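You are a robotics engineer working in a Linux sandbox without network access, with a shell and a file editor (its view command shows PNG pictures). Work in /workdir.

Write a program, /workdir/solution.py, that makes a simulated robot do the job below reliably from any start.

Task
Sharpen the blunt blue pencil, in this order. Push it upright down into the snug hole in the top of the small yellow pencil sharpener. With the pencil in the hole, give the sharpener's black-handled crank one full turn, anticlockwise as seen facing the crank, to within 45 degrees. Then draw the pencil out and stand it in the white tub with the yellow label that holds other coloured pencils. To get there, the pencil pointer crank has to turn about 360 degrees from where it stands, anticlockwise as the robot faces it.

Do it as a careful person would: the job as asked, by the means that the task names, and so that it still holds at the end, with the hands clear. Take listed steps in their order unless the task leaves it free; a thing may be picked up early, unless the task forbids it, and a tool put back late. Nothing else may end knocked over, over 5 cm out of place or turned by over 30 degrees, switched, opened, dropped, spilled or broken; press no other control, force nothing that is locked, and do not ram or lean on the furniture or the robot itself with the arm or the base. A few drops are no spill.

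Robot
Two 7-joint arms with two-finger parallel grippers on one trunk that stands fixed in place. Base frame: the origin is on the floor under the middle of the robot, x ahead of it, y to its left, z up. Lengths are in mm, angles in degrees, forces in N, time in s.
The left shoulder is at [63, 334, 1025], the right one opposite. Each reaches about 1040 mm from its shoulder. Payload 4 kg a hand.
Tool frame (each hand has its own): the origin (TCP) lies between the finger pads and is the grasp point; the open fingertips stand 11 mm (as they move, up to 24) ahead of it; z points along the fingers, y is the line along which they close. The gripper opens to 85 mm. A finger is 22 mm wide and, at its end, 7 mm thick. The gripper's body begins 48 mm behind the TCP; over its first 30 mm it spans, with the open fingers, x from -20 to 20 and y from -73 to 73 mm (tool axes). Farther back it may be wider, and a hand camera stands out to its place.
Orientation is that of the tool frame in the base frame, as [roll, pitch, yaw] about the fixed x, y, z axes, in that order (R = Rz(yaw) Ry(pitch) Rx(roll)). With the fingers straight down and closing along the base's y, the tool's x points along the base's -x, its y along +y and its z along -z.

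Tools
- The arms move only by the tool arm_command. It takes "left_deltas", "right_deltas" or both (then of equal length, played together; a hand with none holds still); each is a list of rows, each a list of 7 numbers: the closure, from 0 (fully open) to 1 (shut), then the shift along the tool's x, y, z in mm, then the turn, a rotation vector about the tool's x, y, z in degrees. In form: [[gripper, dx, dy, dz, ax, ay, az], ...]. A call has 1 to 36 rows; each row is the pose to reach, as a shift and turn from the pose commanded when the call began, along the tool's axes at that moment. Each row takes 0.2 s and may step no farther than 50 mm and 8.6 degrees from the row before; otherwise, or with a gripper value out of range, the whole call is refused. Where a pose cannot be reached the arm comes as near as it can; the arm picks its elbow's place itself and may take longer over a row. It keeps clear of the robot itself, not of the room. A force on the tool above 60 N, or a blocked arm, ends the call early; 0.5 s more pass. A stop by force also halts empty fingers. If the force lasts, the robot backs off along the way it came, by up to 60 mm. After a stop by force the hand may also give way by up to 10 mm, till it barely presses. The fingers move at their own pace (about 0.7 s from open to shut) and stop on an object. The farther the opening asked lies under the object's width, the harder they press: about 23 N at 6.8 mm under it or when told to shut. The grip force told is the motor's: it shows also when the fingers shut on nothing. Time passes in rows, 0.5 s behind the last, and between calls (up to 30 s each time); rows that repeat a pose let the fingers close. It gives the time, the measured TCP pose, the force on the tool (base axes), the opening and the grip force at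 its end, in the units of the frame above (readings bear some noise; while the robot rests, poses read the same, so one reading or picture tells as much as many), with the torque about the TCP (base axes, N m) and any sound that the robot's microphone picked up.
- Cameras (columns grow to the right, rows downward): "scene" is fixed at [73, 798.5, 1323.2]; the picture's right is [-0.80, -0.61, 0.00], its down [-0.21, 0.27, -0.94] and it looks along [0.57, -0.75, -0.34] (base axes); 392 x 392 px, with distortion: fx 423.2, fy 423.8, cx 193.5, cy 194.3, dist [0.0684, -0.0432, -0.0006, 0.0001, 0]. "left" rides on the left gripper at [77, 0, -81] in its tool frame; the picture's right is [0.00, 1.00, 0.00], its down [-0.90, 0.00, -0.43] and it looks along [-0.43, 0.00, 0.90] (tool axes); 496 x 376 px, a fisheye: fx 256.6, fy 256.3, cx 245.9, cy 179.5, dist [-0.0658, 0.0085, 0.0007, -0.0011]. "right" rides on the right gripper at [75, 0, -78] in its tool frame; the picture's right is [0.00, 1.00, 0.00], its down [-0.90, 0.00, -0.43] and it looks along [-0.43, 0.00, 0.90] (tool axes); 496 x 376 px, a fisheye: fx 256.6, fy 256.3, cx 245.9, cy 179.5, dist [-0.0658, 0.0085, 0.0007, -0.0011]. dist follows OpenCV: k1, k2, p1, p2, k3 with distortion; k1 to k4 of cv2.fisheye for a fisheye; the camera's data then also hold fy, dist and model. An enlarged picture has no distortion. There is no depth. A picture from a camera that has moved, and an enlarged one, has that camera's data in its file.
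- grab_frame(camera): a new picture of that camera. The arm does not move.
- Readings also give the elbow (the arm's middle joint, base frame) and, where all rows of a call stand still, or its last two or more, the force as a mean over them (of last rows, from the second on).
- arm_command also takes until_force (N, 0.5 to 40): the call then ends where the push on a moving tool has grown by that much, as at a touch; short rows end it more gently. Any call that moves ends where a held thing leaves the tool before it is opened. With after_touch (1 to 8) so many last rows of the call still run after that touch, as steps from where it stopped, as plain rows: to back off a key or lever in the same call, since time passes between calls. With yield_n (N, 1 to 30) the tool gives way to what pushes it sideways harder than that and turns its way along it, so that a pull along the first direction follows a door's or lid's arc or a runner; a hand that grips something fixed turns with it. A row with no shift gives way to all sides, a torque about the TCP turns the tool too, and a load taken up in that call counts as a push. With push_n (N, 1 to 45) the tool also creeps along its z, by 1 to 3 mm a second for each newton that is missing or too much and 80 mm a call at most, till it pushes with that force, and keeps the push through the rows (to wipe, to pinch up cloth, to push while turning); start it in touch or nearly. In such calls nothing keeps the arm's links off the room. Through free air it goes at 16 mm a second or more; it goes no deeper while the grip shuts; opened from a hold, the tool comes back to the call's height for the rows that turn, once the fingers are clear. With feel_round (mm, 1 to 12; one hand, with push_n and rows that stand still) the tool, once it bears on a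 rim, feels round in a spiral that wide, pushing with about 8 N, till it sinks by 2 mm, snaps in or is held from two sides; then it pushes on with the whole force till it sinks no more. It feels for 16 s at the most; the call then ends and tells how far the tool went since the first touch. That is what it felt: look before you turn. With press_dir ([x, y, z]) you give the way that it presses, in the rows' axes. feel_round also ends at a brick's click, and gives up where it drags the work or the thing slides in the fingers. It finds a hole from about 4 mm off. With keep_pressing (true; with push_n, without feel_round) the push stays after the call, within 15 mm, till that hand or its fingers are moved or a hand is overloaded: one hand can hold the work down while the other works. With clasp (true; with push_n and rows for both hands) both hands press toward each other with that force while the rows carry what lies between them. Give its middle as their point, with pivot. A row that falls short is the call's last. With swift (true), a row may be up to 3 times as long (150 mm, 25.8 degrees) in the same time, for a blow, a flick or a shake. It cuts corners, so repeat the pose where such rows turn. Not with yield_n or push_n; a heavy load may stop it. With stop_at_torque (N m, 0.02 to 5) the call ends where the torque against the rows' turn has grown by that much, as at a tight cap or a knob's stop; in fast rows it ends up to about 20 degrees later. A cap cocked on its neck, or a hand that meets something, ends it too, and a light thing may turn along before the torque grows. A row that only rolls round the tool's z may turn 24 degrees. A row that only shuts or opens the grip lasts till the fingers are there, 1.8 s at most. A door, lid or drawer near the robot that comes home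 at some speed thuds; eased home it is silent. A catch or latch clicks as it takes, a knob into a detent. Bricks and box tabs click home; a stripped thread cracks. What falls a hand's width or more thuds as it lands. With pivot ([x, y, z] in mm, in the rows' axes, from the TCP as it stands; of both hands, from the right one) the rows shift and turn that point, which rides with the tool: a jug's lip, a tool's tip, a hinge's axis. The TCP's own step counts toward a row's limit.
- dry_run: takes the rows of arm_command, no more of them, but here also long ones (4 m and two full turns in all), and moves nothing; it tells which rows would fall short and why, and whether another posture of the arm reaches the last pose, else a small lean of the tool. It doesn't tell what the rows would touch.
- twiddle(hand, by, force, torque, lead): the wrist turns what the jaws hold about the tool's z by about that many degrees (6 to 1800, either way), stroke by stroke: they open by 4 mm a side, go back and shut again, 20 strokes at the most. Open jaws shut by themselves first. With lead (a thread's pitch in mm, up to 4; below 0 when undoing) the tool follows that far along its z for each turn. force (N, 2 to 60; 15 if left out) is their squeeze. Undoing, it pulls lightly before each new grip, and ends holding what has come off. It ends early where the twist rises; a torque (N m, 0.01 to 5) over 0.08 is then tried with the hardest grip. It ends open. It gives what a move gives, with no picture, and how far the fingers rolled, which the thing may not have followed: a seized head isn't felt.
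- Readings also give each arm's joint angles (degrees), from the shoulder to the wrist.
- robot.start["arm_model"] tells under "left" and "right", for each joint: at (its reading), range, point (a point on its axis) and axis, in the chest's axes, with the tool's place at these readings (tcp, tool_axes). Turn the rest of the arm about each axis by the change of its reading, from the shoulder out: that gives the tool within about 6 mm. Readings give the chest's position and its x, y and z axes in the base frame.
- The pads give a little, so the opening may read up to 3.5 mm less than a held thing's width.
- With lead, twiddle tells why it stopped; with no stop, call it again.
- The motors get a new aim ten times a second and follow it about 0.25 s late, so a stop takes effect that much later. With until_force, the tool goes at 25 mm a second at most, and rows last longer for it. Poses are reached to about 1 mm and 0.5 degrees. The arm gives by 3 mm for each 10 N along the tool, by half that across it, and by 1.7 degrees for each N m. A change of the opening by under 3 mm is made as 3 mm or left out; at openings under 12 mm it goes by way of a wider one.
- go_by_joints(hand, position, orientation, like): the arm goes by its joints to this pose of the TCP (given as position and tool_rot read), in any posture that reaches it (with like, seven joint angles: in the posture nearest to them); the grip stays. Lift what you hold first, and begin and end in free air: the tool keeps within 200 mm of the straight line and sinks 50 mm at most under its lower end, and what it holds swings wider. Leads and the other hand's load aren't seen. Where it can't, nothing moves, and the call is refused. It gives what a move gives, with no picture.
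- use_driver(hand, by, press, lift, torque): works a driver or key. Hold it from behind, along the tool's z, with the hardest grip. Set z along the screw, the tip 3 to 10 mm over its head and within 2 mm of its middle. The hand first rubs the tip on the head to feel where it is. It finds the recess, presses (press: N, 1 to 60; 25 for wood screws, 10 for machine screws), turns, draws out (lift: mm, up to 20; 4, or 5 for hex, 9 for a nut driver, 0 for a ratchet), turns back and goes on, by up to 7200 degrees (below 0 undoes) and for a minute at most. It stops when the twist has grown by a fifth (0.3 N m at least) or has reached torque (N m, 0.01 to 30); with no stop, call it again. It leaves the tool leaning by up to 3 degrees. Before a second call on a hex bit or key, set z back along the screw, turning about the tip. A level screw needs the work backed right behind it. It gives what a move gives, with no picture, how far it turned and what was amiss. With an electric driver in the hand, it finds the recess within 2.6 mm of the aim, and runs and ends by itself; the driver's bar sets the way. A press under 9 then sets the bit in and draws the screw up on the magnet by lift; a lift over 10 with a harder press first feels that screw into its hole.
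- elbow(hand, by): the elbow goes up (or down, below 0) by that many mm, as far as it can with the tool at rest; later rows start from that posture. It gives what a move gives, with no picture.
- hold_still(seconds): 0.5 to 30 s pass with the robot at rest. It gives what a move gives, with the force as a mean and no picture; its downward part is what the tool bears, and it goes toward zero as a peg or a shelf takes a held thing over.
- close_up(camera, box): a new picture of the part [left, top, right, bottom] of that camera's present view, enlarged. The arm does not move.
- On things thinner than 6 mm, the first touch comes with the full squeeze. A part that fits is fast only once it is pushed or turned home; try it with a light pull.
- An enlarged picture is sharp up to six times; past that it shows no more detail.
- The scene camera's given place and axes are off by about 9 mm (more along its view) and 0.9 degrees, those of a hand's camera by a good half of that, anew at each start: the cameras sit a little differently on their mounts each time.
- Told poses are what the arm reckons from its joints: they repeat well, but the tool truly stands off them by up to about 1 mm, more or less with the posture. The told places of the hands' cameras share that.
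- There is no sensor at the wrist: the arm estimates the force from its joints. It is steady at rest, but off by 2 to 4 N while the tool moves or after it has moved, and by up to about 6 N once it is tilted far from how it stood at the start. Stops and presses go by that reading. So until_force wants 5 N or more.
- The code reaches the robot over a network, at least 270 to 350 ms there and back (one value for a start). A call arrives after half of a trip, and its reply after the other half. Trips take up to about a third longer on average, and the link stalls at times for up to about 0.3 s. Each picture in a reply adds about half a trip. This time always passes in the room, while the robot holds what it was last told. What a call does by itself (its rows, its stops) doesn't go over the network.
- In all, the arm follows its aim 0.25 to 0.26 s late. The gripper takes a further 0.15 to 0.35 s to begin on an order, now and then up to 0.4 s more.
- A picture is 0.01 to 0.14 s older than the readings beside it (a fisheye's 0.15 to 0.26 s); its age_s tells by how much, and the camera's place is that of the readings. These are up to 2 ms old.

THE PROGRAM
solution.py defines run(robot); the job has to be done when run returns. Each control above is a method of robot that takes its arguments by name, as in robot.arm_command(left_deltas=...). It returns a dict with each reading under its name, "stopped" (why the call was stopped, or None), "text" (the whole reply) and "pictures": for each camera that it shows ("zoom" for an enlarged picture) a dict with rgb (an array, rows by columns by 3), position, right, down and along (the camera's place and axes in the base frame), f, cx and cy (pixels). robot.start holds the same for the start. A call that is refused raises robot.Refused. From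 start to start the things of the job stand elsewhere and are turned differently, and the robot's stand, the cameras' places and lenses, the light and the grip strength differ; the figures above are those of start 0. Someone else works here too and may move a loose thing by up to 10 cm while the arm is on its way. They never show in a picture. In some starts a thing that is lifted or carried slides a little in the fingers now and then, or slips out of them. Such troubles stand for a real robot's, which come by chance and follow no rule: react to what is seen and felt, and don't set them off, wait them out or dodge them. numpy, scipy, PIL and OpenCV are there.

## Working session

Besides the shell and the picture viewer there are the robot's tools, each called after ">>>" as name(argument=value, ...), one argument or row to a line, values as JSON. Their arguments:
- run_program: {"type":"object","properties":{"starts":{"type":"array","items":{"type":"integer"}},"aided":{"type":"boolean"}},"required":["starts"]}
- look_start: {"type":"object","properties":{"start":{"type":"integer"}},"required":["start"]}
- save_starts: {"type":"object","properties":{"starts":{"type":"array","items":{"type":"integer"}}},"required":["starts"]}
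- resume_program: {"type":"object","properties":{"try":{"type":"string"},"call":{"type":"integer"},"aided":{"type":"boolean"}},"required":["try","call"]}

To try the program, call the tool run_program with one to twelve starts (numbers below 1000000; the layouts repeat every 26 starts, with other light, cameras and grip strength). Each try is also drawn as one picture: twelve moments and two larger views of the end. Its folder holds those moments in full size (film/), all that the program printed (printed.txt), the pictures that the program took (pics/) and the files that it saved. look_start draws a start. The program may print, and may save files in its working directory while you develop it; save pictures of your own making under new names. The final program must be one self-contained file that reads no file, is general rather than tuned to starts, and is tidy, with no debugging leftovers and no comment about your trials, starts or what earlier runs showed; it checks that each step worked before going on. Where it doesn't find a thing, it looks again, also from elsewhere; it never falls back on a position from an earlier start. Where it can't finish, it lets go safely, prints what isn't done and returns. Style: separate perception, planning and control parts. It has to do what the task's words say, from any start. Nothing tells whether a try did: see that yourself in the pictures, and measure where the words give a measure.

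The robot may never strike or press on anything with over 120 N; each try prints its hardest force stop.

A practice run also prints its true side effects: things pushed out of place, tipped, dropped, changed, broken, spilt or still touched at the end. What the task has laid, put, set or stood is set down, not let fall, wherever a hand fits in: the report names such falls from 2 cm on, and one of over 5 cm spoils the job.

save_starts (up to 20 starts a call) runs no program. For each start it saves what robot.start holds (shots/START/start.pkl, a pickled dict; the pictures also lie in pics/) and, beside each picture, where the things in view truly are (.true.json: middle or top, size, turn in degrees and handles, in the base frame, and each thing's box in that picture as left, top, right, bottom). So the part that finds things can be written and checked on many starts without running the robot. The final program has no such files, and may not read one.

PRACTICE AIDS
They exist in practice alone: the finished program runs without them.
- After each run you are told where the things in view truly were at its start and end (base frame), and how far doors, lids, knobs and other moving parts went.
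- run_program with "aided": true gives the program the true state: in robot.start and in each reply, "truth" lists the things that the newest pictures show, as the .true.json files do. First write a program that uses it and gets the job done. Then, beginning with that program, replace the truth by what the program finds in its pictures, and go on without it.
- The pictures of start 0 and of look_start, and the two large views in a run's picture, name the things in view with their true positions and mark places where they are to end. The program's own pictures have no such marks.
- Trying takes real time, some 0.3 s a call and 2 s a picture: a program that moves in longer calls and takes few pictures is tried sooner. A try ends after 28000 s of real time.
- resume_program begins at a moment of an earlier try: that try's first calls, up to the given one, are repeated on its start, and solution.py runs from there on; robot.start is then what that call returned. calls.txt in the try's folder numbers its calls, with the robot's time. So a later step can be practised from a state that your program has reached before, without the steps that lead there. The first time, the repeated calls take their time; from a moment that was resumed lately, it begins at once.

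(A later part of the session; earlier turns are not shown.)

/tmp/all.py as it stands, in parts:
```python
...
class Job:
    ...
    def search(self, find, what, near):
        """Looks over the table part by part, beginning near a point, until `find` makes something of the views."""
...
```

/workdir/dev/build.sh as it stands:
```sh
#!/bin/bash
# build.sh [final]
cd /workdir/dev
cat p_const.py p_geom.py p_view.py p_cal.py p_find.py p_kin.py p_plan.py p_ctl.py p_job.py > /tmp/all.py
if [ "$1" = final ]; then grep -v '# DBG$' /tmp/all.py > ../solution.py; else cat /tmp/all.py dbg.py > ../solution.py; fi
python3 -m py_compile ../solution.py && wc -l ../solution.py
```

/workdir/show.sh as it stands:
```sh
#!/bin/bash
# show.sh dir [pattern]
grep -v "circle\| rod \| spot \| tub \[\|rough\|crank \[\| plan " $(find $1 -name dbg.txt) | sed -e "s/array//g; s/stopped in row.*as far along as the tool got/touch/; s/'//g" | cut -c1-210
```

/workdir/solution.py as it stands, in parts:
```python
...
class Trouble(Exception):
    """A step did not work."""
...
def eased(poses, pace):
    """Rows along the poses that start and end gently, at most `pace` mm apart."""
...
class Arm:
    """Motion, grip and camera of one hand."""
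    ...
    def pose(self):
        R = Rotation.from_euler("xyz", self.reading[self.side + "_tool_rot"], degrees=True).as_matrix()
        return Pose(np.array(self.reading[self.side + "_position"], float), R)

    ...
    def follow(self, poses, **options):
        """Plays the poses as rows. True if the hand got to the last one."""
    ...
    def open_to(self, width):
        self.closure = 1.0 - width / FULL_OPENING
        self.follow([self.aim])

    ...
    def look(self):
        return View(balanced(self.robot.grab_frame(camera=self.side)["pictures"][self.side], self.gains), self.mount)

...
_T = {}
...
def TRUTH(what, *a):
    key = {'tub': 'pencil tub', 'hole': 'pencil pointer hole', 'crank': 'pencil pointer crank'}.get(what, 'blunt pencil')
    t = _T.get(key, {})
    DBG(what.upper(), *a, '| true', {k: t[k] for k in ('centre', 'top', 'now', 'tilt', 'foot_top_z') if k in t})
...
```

```bash
cd /workdir && cat > dev/hook_drop.py <<'E'

_move = Arm.move
def _drop(self, *poses, pace=35.0):
    if self.side == 'right' and self.held and len(poses) > 5 and not _T.get('fired'):
        _T['fired'] = True
        f = np.random.default_rng(int(self.lens['rgb'].sum())).uniform(0.05, 0.95)
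        rows = eased([self.aim, *poses], pace)
        self.follow(rows[:max(1, int(f * len(rows)))]); self.open_to(30); self.open_to(0)
        self.look(); TRUTH('DROPPED', f, self.pose.p)
        raise Trouble('test drop')
    _move(self, *poses, pace=pace)
Arm.move = _drop
E
dev/build.sh; cat dev/hook_drop.py >> solution.py
```

```text
1360 ../solution.py
```

>>> run_program(
  starts=[22,26,27,28,30,14,20,10],
  aided=true,
)

```text
start 22: the program ran to its end; ended at 494 s after 260 calls; force stops 0; side effects: none; picture: runs/021_start22/film.png
truly, at the start (base frame, mm): blunt pencil middle [750.0, 385.0, 783.0], turned 180.0 degrees; pencil pointer hole top [670.0, 50.0, 865.0], turned 180.0 degrees; pencil pointer crank middle [598.0, 50.0, 887.0], turned to 0.0 degrees (shut 0.0, open 360.0); table pencils top [651.0, -415.0, 784.0], turned 66.0 degrees
truly, at the end (base frame, mm): blunt pencil middle [627.0, -443.0, 865.0], turned -128.0 degrees; pencil pointer hole top [670.0, 50.0, 865.0], turned 180.0 degrees; pencil pointer crank middle [598.0, 49.0, 887.0], turned to 358.6 degrees (shut 0.0, open 360.0); table pencils top [651.0, -416.0, 784.0], turned 66.0 degrees; colored pencil middle [612.0, -398.0, 868.0], turned -114.0 degrees; colored pencil middle [685.0, -391.0, 863.0], turned 126.0 degrees; colored pencil middle [676.0, -449.0, 863.0], turned 36.0 degrees; colored pencil middle [693.0, -411.0, 861.0], turned 96.0 degrees; pencil tub middle [651.0, -416.0, 838.0], turned 66.0 degrees
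truly, parts that move: pencil pointer crank turns from 0 (shut) to 360 (open) degrees: 0 at the start, -1.2 to 358.6 on the way, 358.6 at the end; eyelet press lever turns from 0 (shut) to 65 (open) degrees: -0 at the start, -0 to -0 on the way, -0 at the end; eyelet press ram slides from 0 (shut) to 20 (open) mm: -0 at the start, -0 to -0 on the way, -0 at the end; seal embosser lever turns from 0 (shut) to 65 (open) degrees: -0 at the start, -0 to -0 on the way, -0 at the end
Trouble: test drop
The pencil is sharpened and stands in the tub.

start 26: the program ran to its end; ended at 472 s after 260 calls; force stops 0; side effects: none; picture: runs/021_start26/film.png
truly, at the start (base frame, mm): blunt pencil middle [750.0, 335.0, 783.0], turned 180.0 degrees; pencil pointer hole top [670.0, 0.0, 865.0], turned 180.0 degrees; pencil pointer crank middle [598.0, 0.0, 887.0], turned to 0.0 degrees (shut 0.0, open 360.0); colored pencil middle [600.0, -95.0, 863.0], turned -134.0 degrees; colored pencil middle [620.0, -166.0, 868.0], turned -14.0 degrees; colored pencil middle [618.0, -84.0, 861.0], turned -164.0 degrees
truly, at the end (base frame, mm): blunt pencil middle [594.0, -131.0, 865.0], turned -147.0 degrees; pencil pointer hole top [670.0, 0.0, 865.0], turned 180.0 degrees; pencil pointer crank middle [598.0, -2.0, 887.0], turned to 357.2 degrees (shut 0.0, open 360.0); table pencils top [630.0, -125.0, 784.0], turned 166.0 degrees; colored pencil middle [620.0, -167.0, 868.0], turned -13.0 degrees; colored pencil middle [600.0, -96.0, 863.0], turned -134.0 degrees; pencil tub middle [630.0, -125.0, 838.0], turned 166.0 degrees; colored pencil middle [618.0, -85.0, 861.0], turned -164.0 degrees; colored pencil middle [659.0, -95.0, 863.0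], turned 137.0 degrees
truly, parts that move: pencil pointer crank turns from 0 (shut) to 360 (open) degrees: 0 at the start, -3.4 to 357.2 on the way, 357.2 at the end; eyelet press lever turns from 0 (shut) to 65 (open) degrees: -0 at the start, -0 to -0 on the way, -0 at the end; eyelet press ram slides from 0 (shut) to 20 (open) mm: -0 at the start, -0 to -0 on the way, -0 at the end; seal embosser lever turns from 0 (shut) to 65 (open) degrees: -0 at the start, -0 to -0 on the way, -0 at the end; seal embosser ram slides from 0 (shut) to 12 (open) mm: -0 at the start, -0 to -0 on the way, -0 at the end
Trouble: test drop
The pencil is sharpened and stands in the tub.

start 27: the program ran to its end; ended at 467 s after 256 calls; force stops 0; side effects: none; picture: runs/021_start27/film.png
truly, at the start (base frame, mm): blunt pencil middle [700.0, 335.0, 783.0], turned 180.0 degrees; pencil pointer hole top [620.0, 0.0, 865.0], turned 180.0 degrees; pencil pointer crank middle [548.0, 0.0, 887.0], turned to 0.0 degrees (shut 0.0, open 360.0); table pencils top [583.0, -476.0, 784.0], turned -6.0 degrees; colored pencil middle [587.0, -433.0, 868.0], turned 174.0 degrees; colored pencil middle [558.0, -510.0, 863.0], turned -36.0 degrees; pencil tub middle [583.0, -476.0, 838.0], turned -6.0 degrees; eyelet press lever middle [824.0, -61.0, 1026.0], turned to -0.0 degrees (shut 0.0, open 65.0)
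truly, at the end (base frame, mm): blunt pencil middle [551.0, -459.0, 865.0], turned 55.0 degrees; pencil pointer hole top [620.0, 0.0, 865.0], turned 180.0 degrees; pencil pointer crank middle [548.0, 1.0, 887.0], turned to 362.1 degrees (shut 0.0, open 360.0); table pencils top [583.0, -476.0, 784.0], turned -6.0 degrees; colored pencil middle [588.0, -433.0, 868.0], turned 174.0 degrees; colored pencil middle [558.0, -510.0, 863.0], turned -36.0 degrees; colored pencil middle [617.0, -501.0, 863.0], turned 54.0 degrees; colored pencil middle [600.0, -514.0, 861.0], turned 24.0 degrees; pencil tub middle [583.0, -476.0, 838.0], turned -6.0 degrees
truly, parts that move: pencil pointer crank turns from 0 (shut) to 360 (open) degrees: 0 at the start, 0 to 362.1 on the way, 362.1 at the end; eyelet press lever turns from 0 (shut) to 65 (open) degrees: -0 at the start, -0 to -0 on the way, -0 at the end; eyelet press ram slides from 0 (shut) to 20 (open) mm: -0 at the start, -0 to -0 on the way, -0 at the end; seal embosser lever turns from 0 (shut) to 65 (open) degrees: -0 at the start, -0 to -0 on the way, -0 at the end
Trouble: test drop
The pencil is sharpened and stands in the tub.

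start 28: the program ran to its end; ended at 519 s after 266 calls; force stops 0; side effects: none; picture: runs/021_start28/film.png
truly, at the start (base frame, mm): blunt pencil middle [750.0, 335.0, 783.0], turned 180.0 degrees; pencil pointer hole top [670.0, 0.0, 865.0], turned 180.0 degrees; pencil pointer crank middle [598.0, 0.0, 887.0], turned to 0.0 degrees (shut 0.0, open 360.0); table pencils top [615.0, -466.0, 784.0], turned 15.0 degrees
truly, at the end (base frame, mm): blunt pencil middle [579.0, -470.0, 865.0], turned -7.0 degrees; pencil pointer hole top [670.0, 0.0, 865.0], turned 180.0 degrees; pencil pointer crank middle [598.0, -1.0, 887.0], turned to 357.8 degrees (shut 0.0, open 360.0); table pencils top [615.0, -467.0, 784.0], turned 15.0 degrees; colored pencil middle [604.0, -425.0, 868.0], turned -165.0 degrees; colored pencil middle [604.0, -507.0, 863.0], turned -15.0 degrees; colored pencil middle [656.0, -478.0, 863.0], turned 75.0 degrees; colored pencil middle [644.0, -496.0, 861.0], turned 45.0 degrees; pencil tub middle [615.0, -467.0, 838.0], turned 15.0 degrees
truly, parts that move: pencil pointer crank turns from 0 (shut) to 360 (open) degrees: 0 at the start, -1.4 to 357.8 on the way, 357.8 at the end; eyelet press lever turns from 0 (shut) to 65 (open) degrees: -0 at the start, -0 to -0 on the way, -0 at the end; eyelet press ram slides from 0 (shut) to 20 (open) mm: -0 at the start, -0 to -0 on the way, -0 at the end; seal embosser lever turns from 0 (shut) to 65 (open) degrees: -0 at the start, -0 to -0 on the way, -0 at the end; seal embosser ram slides from 0 (shut) to 12 (open) mm: -0 at the start, -0 to -0 on the way, -0 at the end
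Trouble: test drop
The pencil is sharpened and stands in the tub.

start 30: the program ran to its end; ended at 527 s after 286 calls; force stops 0; side effects: none; picture: runs/021_start30/film.png
truly, at the start (base frame, mm): blunt pencil middle [750.0, 335.0, 783.0], turned 180.0 degrees; pencil pointer hole top [670.0, 0.0, 865.0], turned 180.0 degrees; pencil pointer crank middle [598.0, 0.0, 887.0], turned to 0.0 degrees (shut 0.0, open 360.0); table pencils top [698.0, -492.0, 784.0], turned -101.0 degrees
truly, at the end (base frame, mm): blunt pencil middle [700.0, -456.0, 865.0], turned -135.0 degrees; pencil pointer hole top [670.0, 0.0, 865.0], turned 180.0 degrees; pencil pointer crank middle [598.0, 0.0, 887.0], turned to 360.9 degrees (shut 0.0, open 360.0); table pencils top [698.0, -492.0, 784.0], turned -101.0 degrees; colored pencil middle [666.0, -465.0, 863.0], turned -131.0 degrees; colored pencil middle [659.0, -506.0, 861.0], turned -71.0 degrees; colored pencil middle [671.0, -524.0, 863.0], turned -41.0 degrees; colored pencil middle [740.0, -500.0, 868.0], turned 79.0 degrees; pencil tub middle [698.0, -492.0, 838.0], turned -101.0 degrees
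truly, parts that move: pencil pointer crank turns from 0 (shut) to 360 (open) degrees: 0 at the start, 0 to 360.9 on the way, 360.9 at the end; eyelet press lever turns from 0 (shut) to 65 (open) degrees: -0 at the start, -0 to -0 on the way, -0 at the end; eyelet press ram slides from 0 (shut) to 20 (open) mm: -0 at the start, -0 to -0 on the way, -0 at the end; seal embosser lever turns from 0 (shut) to 65 (open) degrees: -0 at the start, -0 to -0 on the way, -0 at the end
Trouble: test drop
The pencil is sharpened and stands in the tub.

start 14: the program ran to its end; ended at 524 s after 294 calls; force stops 0; side effects: blunt pencil was dropped, not set down; picture: runs/021_start14/film.png
truly, at the start (base frame, mm): blunt pencil middle [700.0, 335.0, 783.0], turned 180.0 degrees; pencil pointer hole top [620.0, 0.0, 865.0], turned 180.0 degrees; pencil pointer crank middle [548.0, 0.0, 887.0], turned to 0.0 degrees (shut 0.0, open 360.0); colored pencil middle [664.0, -217.0, 868.0], turned 168.0 degrees; colored pencil middle [627.0, -290.0, 863.0], turned -42.0 degrees
truly, at the end (base frame, mm): blunt pencil middle [624.0, -240.0, 865.0], turned -24.0 degrees; pencil pointer hole top [620.0, 0.0, 865.0], turned 180.0 degrees; pencil pointer crank middle [548.0, -1.0, 887.0], turned to 359.1 degrees (shut 0.0, open 360.0); table pencils top [655.0, -259.0, 784.0], turned -12.0 degrees; colored pencil middle [627.0, -290.0, 863.0], turned -42.0 degrees; colored pencil middle [668.0, -298.0, 861.0], turned 18.0 degrees; colored pencil middle [686.0, -287.0, 863.0], turned 48.0 degrees; colored pencil middle [664.0, -217.0, 868.0], turned 168.0 degrees; pencil tub middle [655.0, -259.0, 838.0], turned -12.0 degrees
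truly, parts that move: pencil pointer crank turns from 0 (shut) to 360 (open) degrees: 0 at the start, -1 to 359.1 on the way, 359.1 at the end; eyelet press lever turns from 0 (shut) to 65 (open) degrees: -0 at the start, -0 to -0 on the way, -0 at the end; eyelet press ram slides from 0 (shut) to 20 (open) mm: -0 at the start, -0 to -0 on the way, -0 at the end; seal embosser lever turns from 0 (shut) to 65 (open) degrees: -0 at the start, -0 to -0 on the way, -0 at the end; seal embosser ram slides from 0 (shut) to 12 (open) mm: -0 at the start, -0 to -0 on the way, -0 at the end
Trouble: the pencil slipped out of the fingers
Trouble: test drop
The pencil is sharpened and stands in the tub.

start 20: the program ran to its end; ended at 378 s after 207 calls; force stops 0; side effects: none; picture: runs/021_start20/film.png
truly, at the start (base frame, mm): blunt pencil middle [750.0, 385.0, 783.0], turned 180.0 degrees; pencil pointer hole top [670.0, 50.0, 865.0], turned 180.0 degrees; pencil pointer crank middle [598.0, 50.0, 887.0], turned to 0.0 degrees (shut 0.0, open 360.0); colored pencil middle [648.0, -206.0, 868.0], turned -57.0 degrees
truly, at the end (base frame, mm): blunt pencil middle [653.0, -165.0, 865.0], turned 12.0 degrees; pencil pointer hole top [670.0, 50.0, 865.0], turned 180.0 degrees; pencil pointer crank middle [598.0, 49.0, 887.0], turned to 359.1 degrees (shut 0.0, open 360.0); table pencils top [685.0, -182.0, 784.0], turned 123.0 degrees; colored pencil middle [649.0, -206.0, 868.0], turned -57.0 degrees; colored pencil middle [727.0, -180.0, 863.0], turned 93.0 degrees; colored pencil middle [683.0, -141.0, 863.0], turned -177.0 degrees; pencil tub middle [685.0, -182.0, 838.0], turned 123.0 degrees; colored pencil middle [704.0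, -146.0, 861.0], turned 153.0 degrees
truly, parts that move: pencil pointer crank turns from 0 (shut) to 360 (open) degrees: 0 at the start, -1.6 to 359.1 on the way, 359.1 at the end; eyelet press lever turns from 0 (shut) to 65 (open) degrees: -0 at the start, -0 to -0 on the way, -0 at the end; eyelet press ram slides from 0 (shut) to 20 (open) mm: -0 at the start, -0 to -0 on the way, -0 at the end; seal embosser lever turns from 0 (shut) to 65 (open) degrees: -0 at the start, -0 to -0 on the way, -0 at the end
Trouble: test drop
The pencil is sharpened and stands in the tub.

start 10: the program ran to its end; ended at 520 s after 280 calls; force stops 0; side effects: none; picture: runs/021_start10/film.png
truly, at the start (base frame, mm): blunt pencil middle [750.0, 285.0, 783.0], turned -180.0 degrees; pencil pointer hole top [670.0, -50.0, 865.0], turned -180.0 degrees; pencil pointer crank middle [598.0, -50.0, 887.0], turned to 0.0 degrees (shut 0.0, open 360.0); colored pencil middle [557.0, -262.0, 863.0], turned -117.0 degrees; colored pencil middle [559.0, -303.0, 861.0], turned -58.0 degrees; colored pencil middle [575.0, -318.0, 863.0], turned -27.0 degrees
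truly, at the end (base frame, mm): blunt pencil middle [588.0, -247.0, 864.0], turned -173.0 degrees; pencil pointer hole top [670.0, -50.0, 865.0], turned -180.0 degrees; pencil pointer crank middle [598.0, -51.0, 887.0], turned to 359.1 degrees (shut 0.0, open 360.0); table pencils top [593.0, -282.0, 784.0], turned -87.0 degrees; colored pencil middle [574.0, -319.0, 863.0], turned -27.0 degrees; colored pencil middle [558.0, -304.0, 861.0], turned -57.0 degrees; colored pencil middle [556.0, -262.0, 863.0], turned -117.0 degrees; colored pencil middle [636.0, -280.0, 868.0], turned 93.0 degrees; pencil tub middle [593.0, -282.0, 838.0], turned -87.0 degrees
truly, parts that move: pencil pointer crank turns from 0 (shut) to 360 (open) degrees: 0 at the start, -0.9 to 359.1 on the way, 359.1 at the end; eyelet press lever turns from 0 (shut) to 65 (open) degrees: -0 at the start, -0 to -0 on the way, -0 at the end; eyelet press ram slides from 0 (shut) to 20 (open) mm: -0 at the start, -0 to -0 on the way, -0 at the end; seal embosser lever turns from 0 (shut) to 65 (open) degrees: -0 at the start, -0 to -0 on the way, -0 at the end; seal embosser ram slides from 0 (shut) to 12 (open) mm: -0 at the start, -0 to -0 on the way, -0 at the end
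Trouble: test drop
The pencil is sharpened and stands in the tub.
```

```bash
cd /workdir && ./show.sh runs/021_start14 | grep -v "JOINTS\|HOLE\| crank \|stayed" | cut -c1-200; for s in 22 26 27 28 30 20 10; do echo == $s; ./show.sh runs/021_start$s | grep "DROPPED\|LYING\|pick\|dry\|hover" | tail -n +4 | cut -c1-190| awk '!(/dry/ && c++>2)'; done
```

```text
   16.1 cal [ -1.99  -0.81  -5.59  -0.07  -0.04   0.12 779.23] 841 1404 0.36 [206, 189, 210, 248, 259, 292]
   42.0 cal [  2.81   1.    -8.69   0.26   0.2    0.26 781.23] 291 987 0.37 [191, 148, 154, 142, 198, 154]
   62.7 TUB [ 652.31 -259.89  895.23] | true {centre: [655.0, -259.0, 838.0], tilt: 0, foot_top_z: [780.0, 895.0]}
   77.7 STANDING None | true {centre: [700.0, 335.0, 783.0], tilt: 90, foot_top_z: [780.0, 787.0]}
   77.7 CRANK -0.21 0.0 | true {centre: [548.0, 0.0, 887.0], now: 0.0}
  104.0 LYING Rod(a=([700.88, 249.99, 783.98]), b=([701.  , 419.99, 783.98])) | true {centre: [700.0, 335.0, 783.0], tilt: 90, foot_top_z: [780.0, 787.0]}
  104.0 pick left 9.6 [700.94 341.99 805.28] [ 0.  0. -1.] [-0. -1.  0.] Rod(a=([92. ,  0. , 21.3]), b=([-78. ,   0. ,  21.3]))
  109.6 AGAIN Rod(a=([700.1 , 249.99, 783.99]), b=([700.  , 419.99, 783.99])) | true {centre: [700.0, 335.0, 783.0], tilt: 90, foot_top_z: [780.0, 787.0]}
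  118.0 stop left touch [700.4 343.  804.2] [0.3, -0.5, 3.0]
  119.3 touch [700.6 342.9 804.2] [700.05 341.99 805.29]
  122.5 width 8.1
  122.5 pinched Rod(a=([92.  ,  0.  , 20.69]), b=([-78.  ,   0.  ,  21.28]))
  147.1 HELD [-0.96 -1.94 31.34] [-0. -0.  1.] [-1.3  -2.38 -0.31] | true {centre: [618.0, -2.0, 1021.0], tilt: 0, foot_top_z: [936.0, 1106.0]}
  155.7 HELD [ 0.06  0.95 15.76] [-0.   -0.01  1.  ] [-0.52  1.08 -1.53] | true {centre: [620.0, 0.0, 1008.0], tilt: 0, foot_top_z: [923.0, 1093.0]}
  163.5 stop left stopped in row 32 (left hand): the held thing left the tool; the commanded pose is now the measured one [609.4  19.4 951.6] [-0.3, 0.7, 0.9]
  164.8 Trouble: the pencil slipped out of the fingers
  186.2 TUB [ 652.39 -259.76  895.23] | true {centre: [655.0, -259.0, 838.0], tilt: 0, foot_top_z: [780.0, 895.0]}
  200.9 STANDING Rod(a=([619.92,  -4.3 , 916.99]), b=([ 621.1 ,  -17.47, 1034.15])) | true {centre: [621.0, -8.0, 950.0], tilt: 6, foot_top_z: [865.0, 1035.0]}
  200.9 CRANK -0.38 -0.17 | true {centre: [548.0, 0.0, 887.0], now: 0.0}
  205.9 TUB [ 652.12 -259.66  895.23] | true {centre: [655.0, -259.0, 838.0], tilt: 0, foot_top_z: [780.0, 895.0]}
  205.9 cranking right [524.33  -1.09 904.  ] [ 0.77 -0.   -0.64]
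  265.3 STANDING Rod(a=([619.97,  -4.05, 916.65]), b=([ 621.09,  -17.23, 1034.08])) | true {centre: [621.0, -8.0, 950.0], tilt: 6, foot_top_z: [865.0, 1035.0]}
  265.3 CRANK -1.13 359.08 | true {centre: [548.0, -1.0, 887.0], now: 359.1}
  276.4 width 7.1
  282.4 standing [ 648.08 -256.72  784.23] [-0.28  0.2   0.94] [ 0.5   0.06 -0.87]
  289.8 DROPPED 0.83 [ 648.8 -242.6 1156.1] | true {centre: [654.0, -243.0, 869.0], tilt: 0, foot_top_z: [784.0, 954.0]}
  289.8 Trouble: test drop
  305.1 TUB [ 652.15 -260.05  895.23] | true {centre: [655.0, -259.0, 838.0], tilt: 0, foot_top_z: [780.0, 895.0]}
  319.6 STANDING None | true {centre: [654.0, -243.0, 869.0], tilt: 0, foot_top_z: [784.0, 954.0]}
  319.6 CRANK -1.29 358.91 | true {centre: [548.0, -1.0, 887.0], now: 359.1}
  332.6 LYING Rod(a=([ 650.8 , -243.01,  793.32]), b=([ 650.75, -243.79,  963.32])) | true {centre: [654.0, -243.0, 869.0], tilt: 0, foot_top_z: [784.0, 954.0]}
  332.6 pick left 38.14 [ 651.7  -228.71  954.45] [-0.04 -0.7  -0.71] [ 0.04  0.71 -0.7 ] Rod(a=([103.24,  -0.  , 124.54]), b=([-16.97,  -0.  ,   4.33]))
  343.3 AGAIN Rod(a=([ 654.17, -242.95,  793.29]), b=([ 655.83, -243.69,  963.27])) | true {centre: [654.0, -243.0, 869.0], tilt: 0, foot_top_z: [784.0, 954.0]}
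  353.8 width 7.1
  353.8 pinched None
  379.2 LYING Rod(a=([ 650.88, -243.79,  788.11]), b=([ 703.74, -216.78,  947.41])) | true {centre: [679.0, -231.0, 865.0], tilt: 20, foot_top_z: [784.0, 947.0]}
  379.2 pick right 108.56 [ 690.59 -227.88  944.12] [ 0.27  0.34 -0.9 ] [0.71 0.57 0.42] Rod(a=([-103.24,   -0.  ,  124.54]), b=([16.97, -0.  ,  4.33]))
  384.4 AGAIN Rod(a=([ 651.44, -244.48,  788.05]), b=([ 703.78, -216.84,  947.41])) | true {centre: [679.0, -231.0, 865.0], tilt: 20, foot_top_z: [784.0, 947.0]}
  394.5 width 7.1
  394.5 pinched Rod(a=([-105.  ,    0.  ,  112.77]), b=([15.89, -0.  , -6.75]))
  414.8 HELD [ 1.45  1.5  30.36] [-0.01 -0.    1.  ] [-0.15  1.14 -1.66] | true {centre: [621.0, 1.0, 1020.0], tilt: 1, foot_top_z: [935.0, 1105.0]}
  423.4 HELD [-0.45  0.97 17.86] [-0.   -0.01  1.  ] [-1.46 -0.45  0.1 ] | true {centre: [620.0, 0.0, 1008.0], tilt: 0, foot_top_z: [923.0, 1093.0]}
  431.2 stop right touch [ 615.8   -7.2 1020.9] [-0.5, 1.3, 3.0]
  432.5 DEPTH 40.13 | true {centre: [620.0, 0.0, 950.0], tilt: 0, foot_top_z: [865.0, 1035.0]}
  456.4 STANDING Rod(a=([618.87,   0.84, 911.48]), b=([ 619.03,    0.99, 1034.56])) | true {centre: [620.0, 1.0, 950.0], tilt: 0, foot_top_z: [865.0, 1035.0]}
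  456.4 CRANK -1.16 359.05 | true {centre: [548.0, -1.0, 887.0], now: 359.1}
  467.6 width 8.1
  473.6 standing [ 648.11 -257.11  784.23] [-0.28  0.2   0.94] [ 0.5   0.06 -0.87]
  493.2 stop right touch [ 644.5 -257.6  946.6] [0.6, 2.6, 1.4]
  494.5 FLOOR True -0.43 | true {centre: [649.0, -258.0, 869.0], tilt: 0, foot_top_z: [784.0, 954.0]}
  508.0 TUB [ 652.64 -259.7   895.23] | true {centre: [655.0, -259.0, 838.0], tilt: 0, foot_top_z: [780.0, 895.0]}
== 22
  289.3 DROPPED 0.77 [ 680.5 -340.4 1134.8] | true {centre: [705.0, -248.0, 783.0], tilt: 90, foot_top_z: [778.0, 789.0]}
  336.4 LYING Rod(a=([ 686.6 , -330.31,  784.16]), b=([ 725.28, -164.77,  784.16])) | true {centre: [705.0, -248.0, 783.0], tilt: 90, foot_top_z: [778.0, 789.0]}
  336.4 pick right 39.2 [ 707.53 -240.72  805.46] [ 0.  0. -1.] [-0.23 -0.97  0.  ] Rod(a=([92. ,  0. , 21.3]), b=([-78. ,   0. ,  21.3]))
  370.7 JOINTS at hover [  -9.8   54.2  -32.5  102.5 -119.1   53.8   -9.3]
== 26
  272.4 DROPPED 0.29 [ 681.1  -25.1 1178.9] | true {centre: [867.0, 9.0, 783.0], tilt: 90, foot_top_z: [778.0, 789.0]}
  319.7 LYING Rod(a=([785.24, -15.67, 783.71]), b=([947.94,  33.61, 783.71])) | true {centre: [867.0, 9.0, 783.0], tilt: 90, foot_top_z: [778.0, 789.0]}
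  319.7 pick left 120.65 [832.01   0.18 808.11] [ 0.5   0.07 -0.86] [0.82 0.29 0.5 ] Rod(a=([92.27, -0.52, 81.49]), b=([-54.96,  -0.52,  -3.51]))
  357.4 JOINTS at hover [-14.5  36.6 -37.1  92.1 -58.8  27.8 -80.2]
== 27
  273.2 DROPPED 0.62 [ 639.2 -318.8 1189.1] | true {centre: [697.0, -333.0, 813.0], tilt: 70, foot_top_z: [778.0, 847.0]}
  317.3 LYING Rod(a=([ 617.37, -330.26,  787.33]), b=([ 777.66, -329.95,  843.97])) | true {centre: [697.0, -333.0, 813.0], tilt: 70, foot_top_z: [778.0, 847.0]}
  317.3 pick right 54.74 [ 697.02 -330.1   838.07] [ 0.33  0.   -0.94] [0.94 0.   0.33] Rod(a=([-92. ,   0. ,  21.3]), b=([78. ,  0. , 21.3]))
  345.1 JOINTS at hover [ 15.6  45.3  13.  113.9  54.6 -85.3 -22.8]
== 28
  305.7 DROPPED 0.54 [ 693.  -272.3 1134.2] | true {centre: [764.0, -198.0, 783.0], tilt: 90, foot_top_z: [780.0, 787.0]}
  348.1 LYING Rod(a=([ 698.39, -252.99,  784.03]), b=([ 827.05, -141.87,  784.03])) | true {centre: [764.0, -198.0, 783.0], tilt: 90, foot_top_z: [780.0, 787.0]}
  348.1 pick right 77.93 [ 766.8  -191.45  806.15] [ 0.06 -0.07 -1.  ] [-0.76 -0.65  0.  ] Rod(a=([92.  ,  0.08, 22.2 ]), b=([-78.  ,   0.08,  22.2 ]))
  383.9 JOINTS at hover [  -7.8   49.5  -18.5  104.6 -114.9   64.7  -17.8]
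== 30
  149.0 pick left 9.2 [667.12 382.34 805.31] [ 0.  0. -1.] [-0.04 -1.    0.  ] Rod(a=([92. ,  0. , 21.3]), b=([-78. ,  -0. ,  21.3]))
  184.7 JOINTS at hover [ -10.5   50.8  -23.2  104.2 -114.4   61.5  -15.8]
  325.8 DROPPED 0.1 [ 662.3   -8.4 1138.4] | true {centre: [597.0, 75.0, 826.0], tilt: 121, foot_top_z: [779.0, 874.0]}
  367.3 LYING Rod(a=([630.13,  10.74, 873.16]), b=([566.84, 141.49, 784.84])) | true {centre: [597.0, 75.0, 826.0], tilt: 121, foot_top_z: [779.0, 874.0]}
  367.3 pick left 9.2 [591.05  91.46 843.56] [ 0.23 -0.47 -0.85] [ 0.37 -0.77  0.52] Rod(a=([92. , -0. , 21.3]), b=([-78. ,  -0. ,  21.3]))
  407.7 JOINTS at hover [ -12.4   52.7  -28.   102.7 -113.8   57.7  -14.1]
== 20
  283.3 DROPPED 0.18 [ 677.4   33.8 1160.2] | true {centre: [679.0, 35.0, 990.0], tilt: 0, foot_top_z: [905.0, 1075.0]}
== 10
  312.1 DROPPED 0.18 [ 687.8  -70.5 1139.8] | true {centre: [827.0, -160.0, 783.0], tilt: 90, foot_top_z: [778.0, 789.0]}
  357.3 LYING Rod(a=([809.26, -77.03, 784.37]), b=([ 842.56, -243.73,  784.37])) | true {centre: [827.0, -160.0, 783.0], tilt: 90, foot_top_z: [778.0, 789.0]}
  357.3 pick right 108.96 [ 823.14 -173.7   809.61] [ 0.19  0.3  -0.93] [-0.25  0.93  0.25] Rod(a=([87.52, -1.39, 50.12]), b=([-76.68,  -1.39,   6.12]))
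  396.1 JOINTS at hover [-15.5  39.8 -21.8 102.1 -95.4  49.3 -38.5]
```

View /workdir/runs/021_start14/film.png

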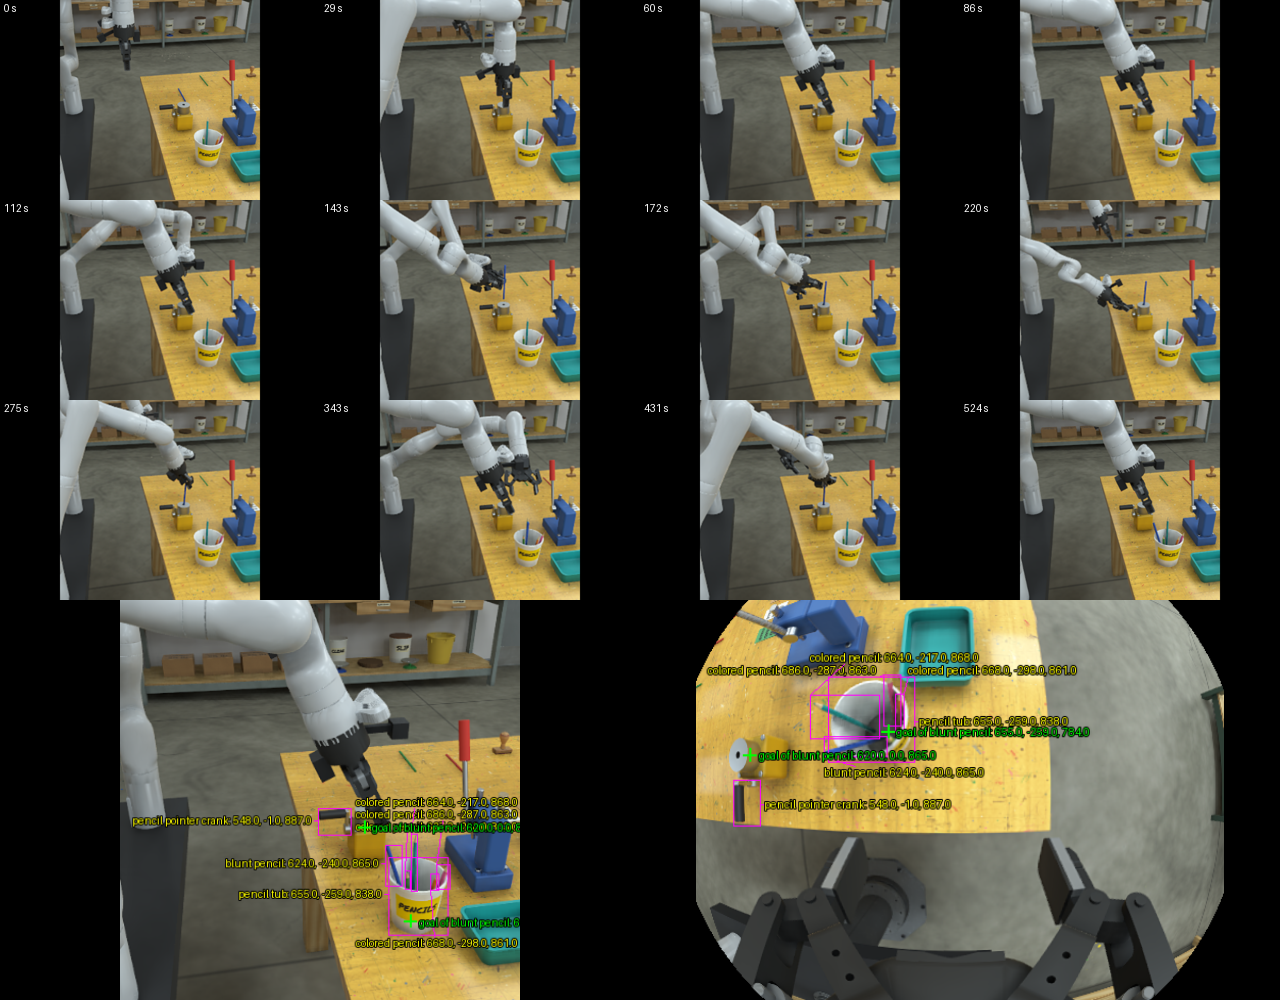

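```bash
cd /workdir && grep -n "^[0-9]* 1[678][0-9]\.\|^[0-9]* 29[0-9]\." runs/021_start14/calls.txt | head -30 | tr '\n' ';'; echo; grep "left the tool" runs/*/printed.txt runs/*/dbg.txt | sed 's/stopped in//; s/the held thing left the tool; the commanded pose is now the measured one//' | cut -c1-150; python3 - <<'E'
import re,glob,numpy as np
out=[]
for f in sorted(glob.glob('runs/01[6-8]*/printed.txt')+glob.glob('runs/0[12]*/dbg.txt')):
    L=open(f).read().split('\n')
    for i,l in enumerate(L):
        if 'DEPTH' in l and 'stop left' in L[i-1]:
            p=np.array(re.search(r'got \[([^\]]*)\]',L[i-1])[1].split(),float)
            c=np.array(re.search(r"'centre': \[([^\]]*)\]",l)[1].split(','),float)
            if abs(p[2]-c[2])<15: out.append(round(float(np.linalg.norm((p-c)[:2])),1))
print(out,np.mean(out))
E
cat > solution.py <<'E'
def run(robot):
    robot.hold_still(seconds=2)
E
```

```text
92:92 163.5 s arm_command;93:93 164.8 s hold_still;94:94 166.1 s hold_still;95:95 167.5 s arm_command;96:96 170.3 s arm_command;97:97 172.3 s arm_command;98:98 173.6 s hold_still;99:99 173.9 s dry_run;100:100 179.5 s arm_command;101:101 179.9 s dry_run;102:102 183.5 s arm_command;103:103 183.8 s dry_run;104:104 186.2 s arm_command;105:105 186.5 s grab_frame;106:106 187.4 s close_up;107:107 187.9 s dry_run;162:162 290.1 s grab_frame;163:163 291.6 s hold_still;164:164 292.9 s hold_still;165:165 294.5 s arm_command;166:166 297.2 s arm_command;167:167 299.2 s arm_command;168:168 299.6 s dry_run;
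runs/012_start12/printed.txt:  101.0 stop left  row 5 (left hand):  [682.  277.9 947.7] [-0.2, 0.3, -0.3]
runs/012_start12/printed.txt:  337.8 stop right  row 13 (right hand):  [ 539.9 -253.1 1136.1] [-0.3, 1.5, 1.6]
runs/012_start24/printed.txt:  133.5 stop left  row 31 (left hand):  [ 599.2  133.2 1040.9] [-0.4, -2.1, 0.3]
runs/013_start4/printed.txt:  109.9 stop left  row 4 (left hand):  [ 672.8  104.4 1053.5] [6.2, 3.3, 0.4]
runs/013_start5/printed.txt:  122.7 stop left  row 4 (left hand):  [ 677.3   56.3 1052. ] [-0.2, -0.3, -0.2]
runs/015_start5/printed.txt:  296.9 stop left  row 10 (left hand):  [727.7  57.3 982.8] [1.7, 0.5, -0.1]
runs/017_start16/printed.txt:  132.7 stop left  row 25 (left hand):  [ 649.1  180.2 1016.3] [-0.6, 0.4, 2.1]
runs/017_start16/printed.txt:  210.7 stop left  row 21 (left hand):  [ 637.9  131.  1034.9] [-1.3, -0.4, 3.7]
runs/018_start21/dbg.txt:  176.5 stop left  row 4 (left hand):  [635.3 283.4 941. ] [-0.2, -0.9, 0.1]
runs/018_start21/dbg.txt:  261.7 stop left  row 24 (left hand):  [ 639.   173.5 1013.4] [-0.4, 2.6, -0.7]
runs/018_start23/dbg.txt:  175.8 stop left  row 7 (left hand):  [706.1 462.8 920.1] [1.5, 1.7, -0.6]
runs/018_start25/dbg.txt:  136.0 stop left  row 18 (left hand):  [660.8 224.  993.9] [-1.0, 1.2, -1.7]
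runs/018_start31/dbg.txt:  123.3 stop left  row 7 (left hand):  [745.7 291.1 909.8] [-1.1, 1.5, 0.9]
runs/018_start32/dbg.txt:  130.8 stop left  row 11 (left hand):  [685.4 278.  968.9] [-0.2, 3.1, -2.0]
runs/018_start32/dbg.txt:  269.0 stop left  row 10 (left hand):  [ 659.1   27.  1029.4] [-4.6, 4.3, -1.0]
runs/021_start14/dbg.txt:  163.5 stop left  row 32 (left hand):  [609.4  19.4 951.6] [-0.3, 0.7, 0.9]
[21.5, 21.1, 20.4, 24.1, 21.1, 21.3, 21.6, 24.0, 21.1, 21.3, 21.3, 21.3, 20.5, 18.8, 20.0, 22.2, 23.3, 21.3, 21.2, 19.5, 20.6, 22.3, 21.2, 22.9, 21.7, 21.5, 12.5] 21.096296296296302
```

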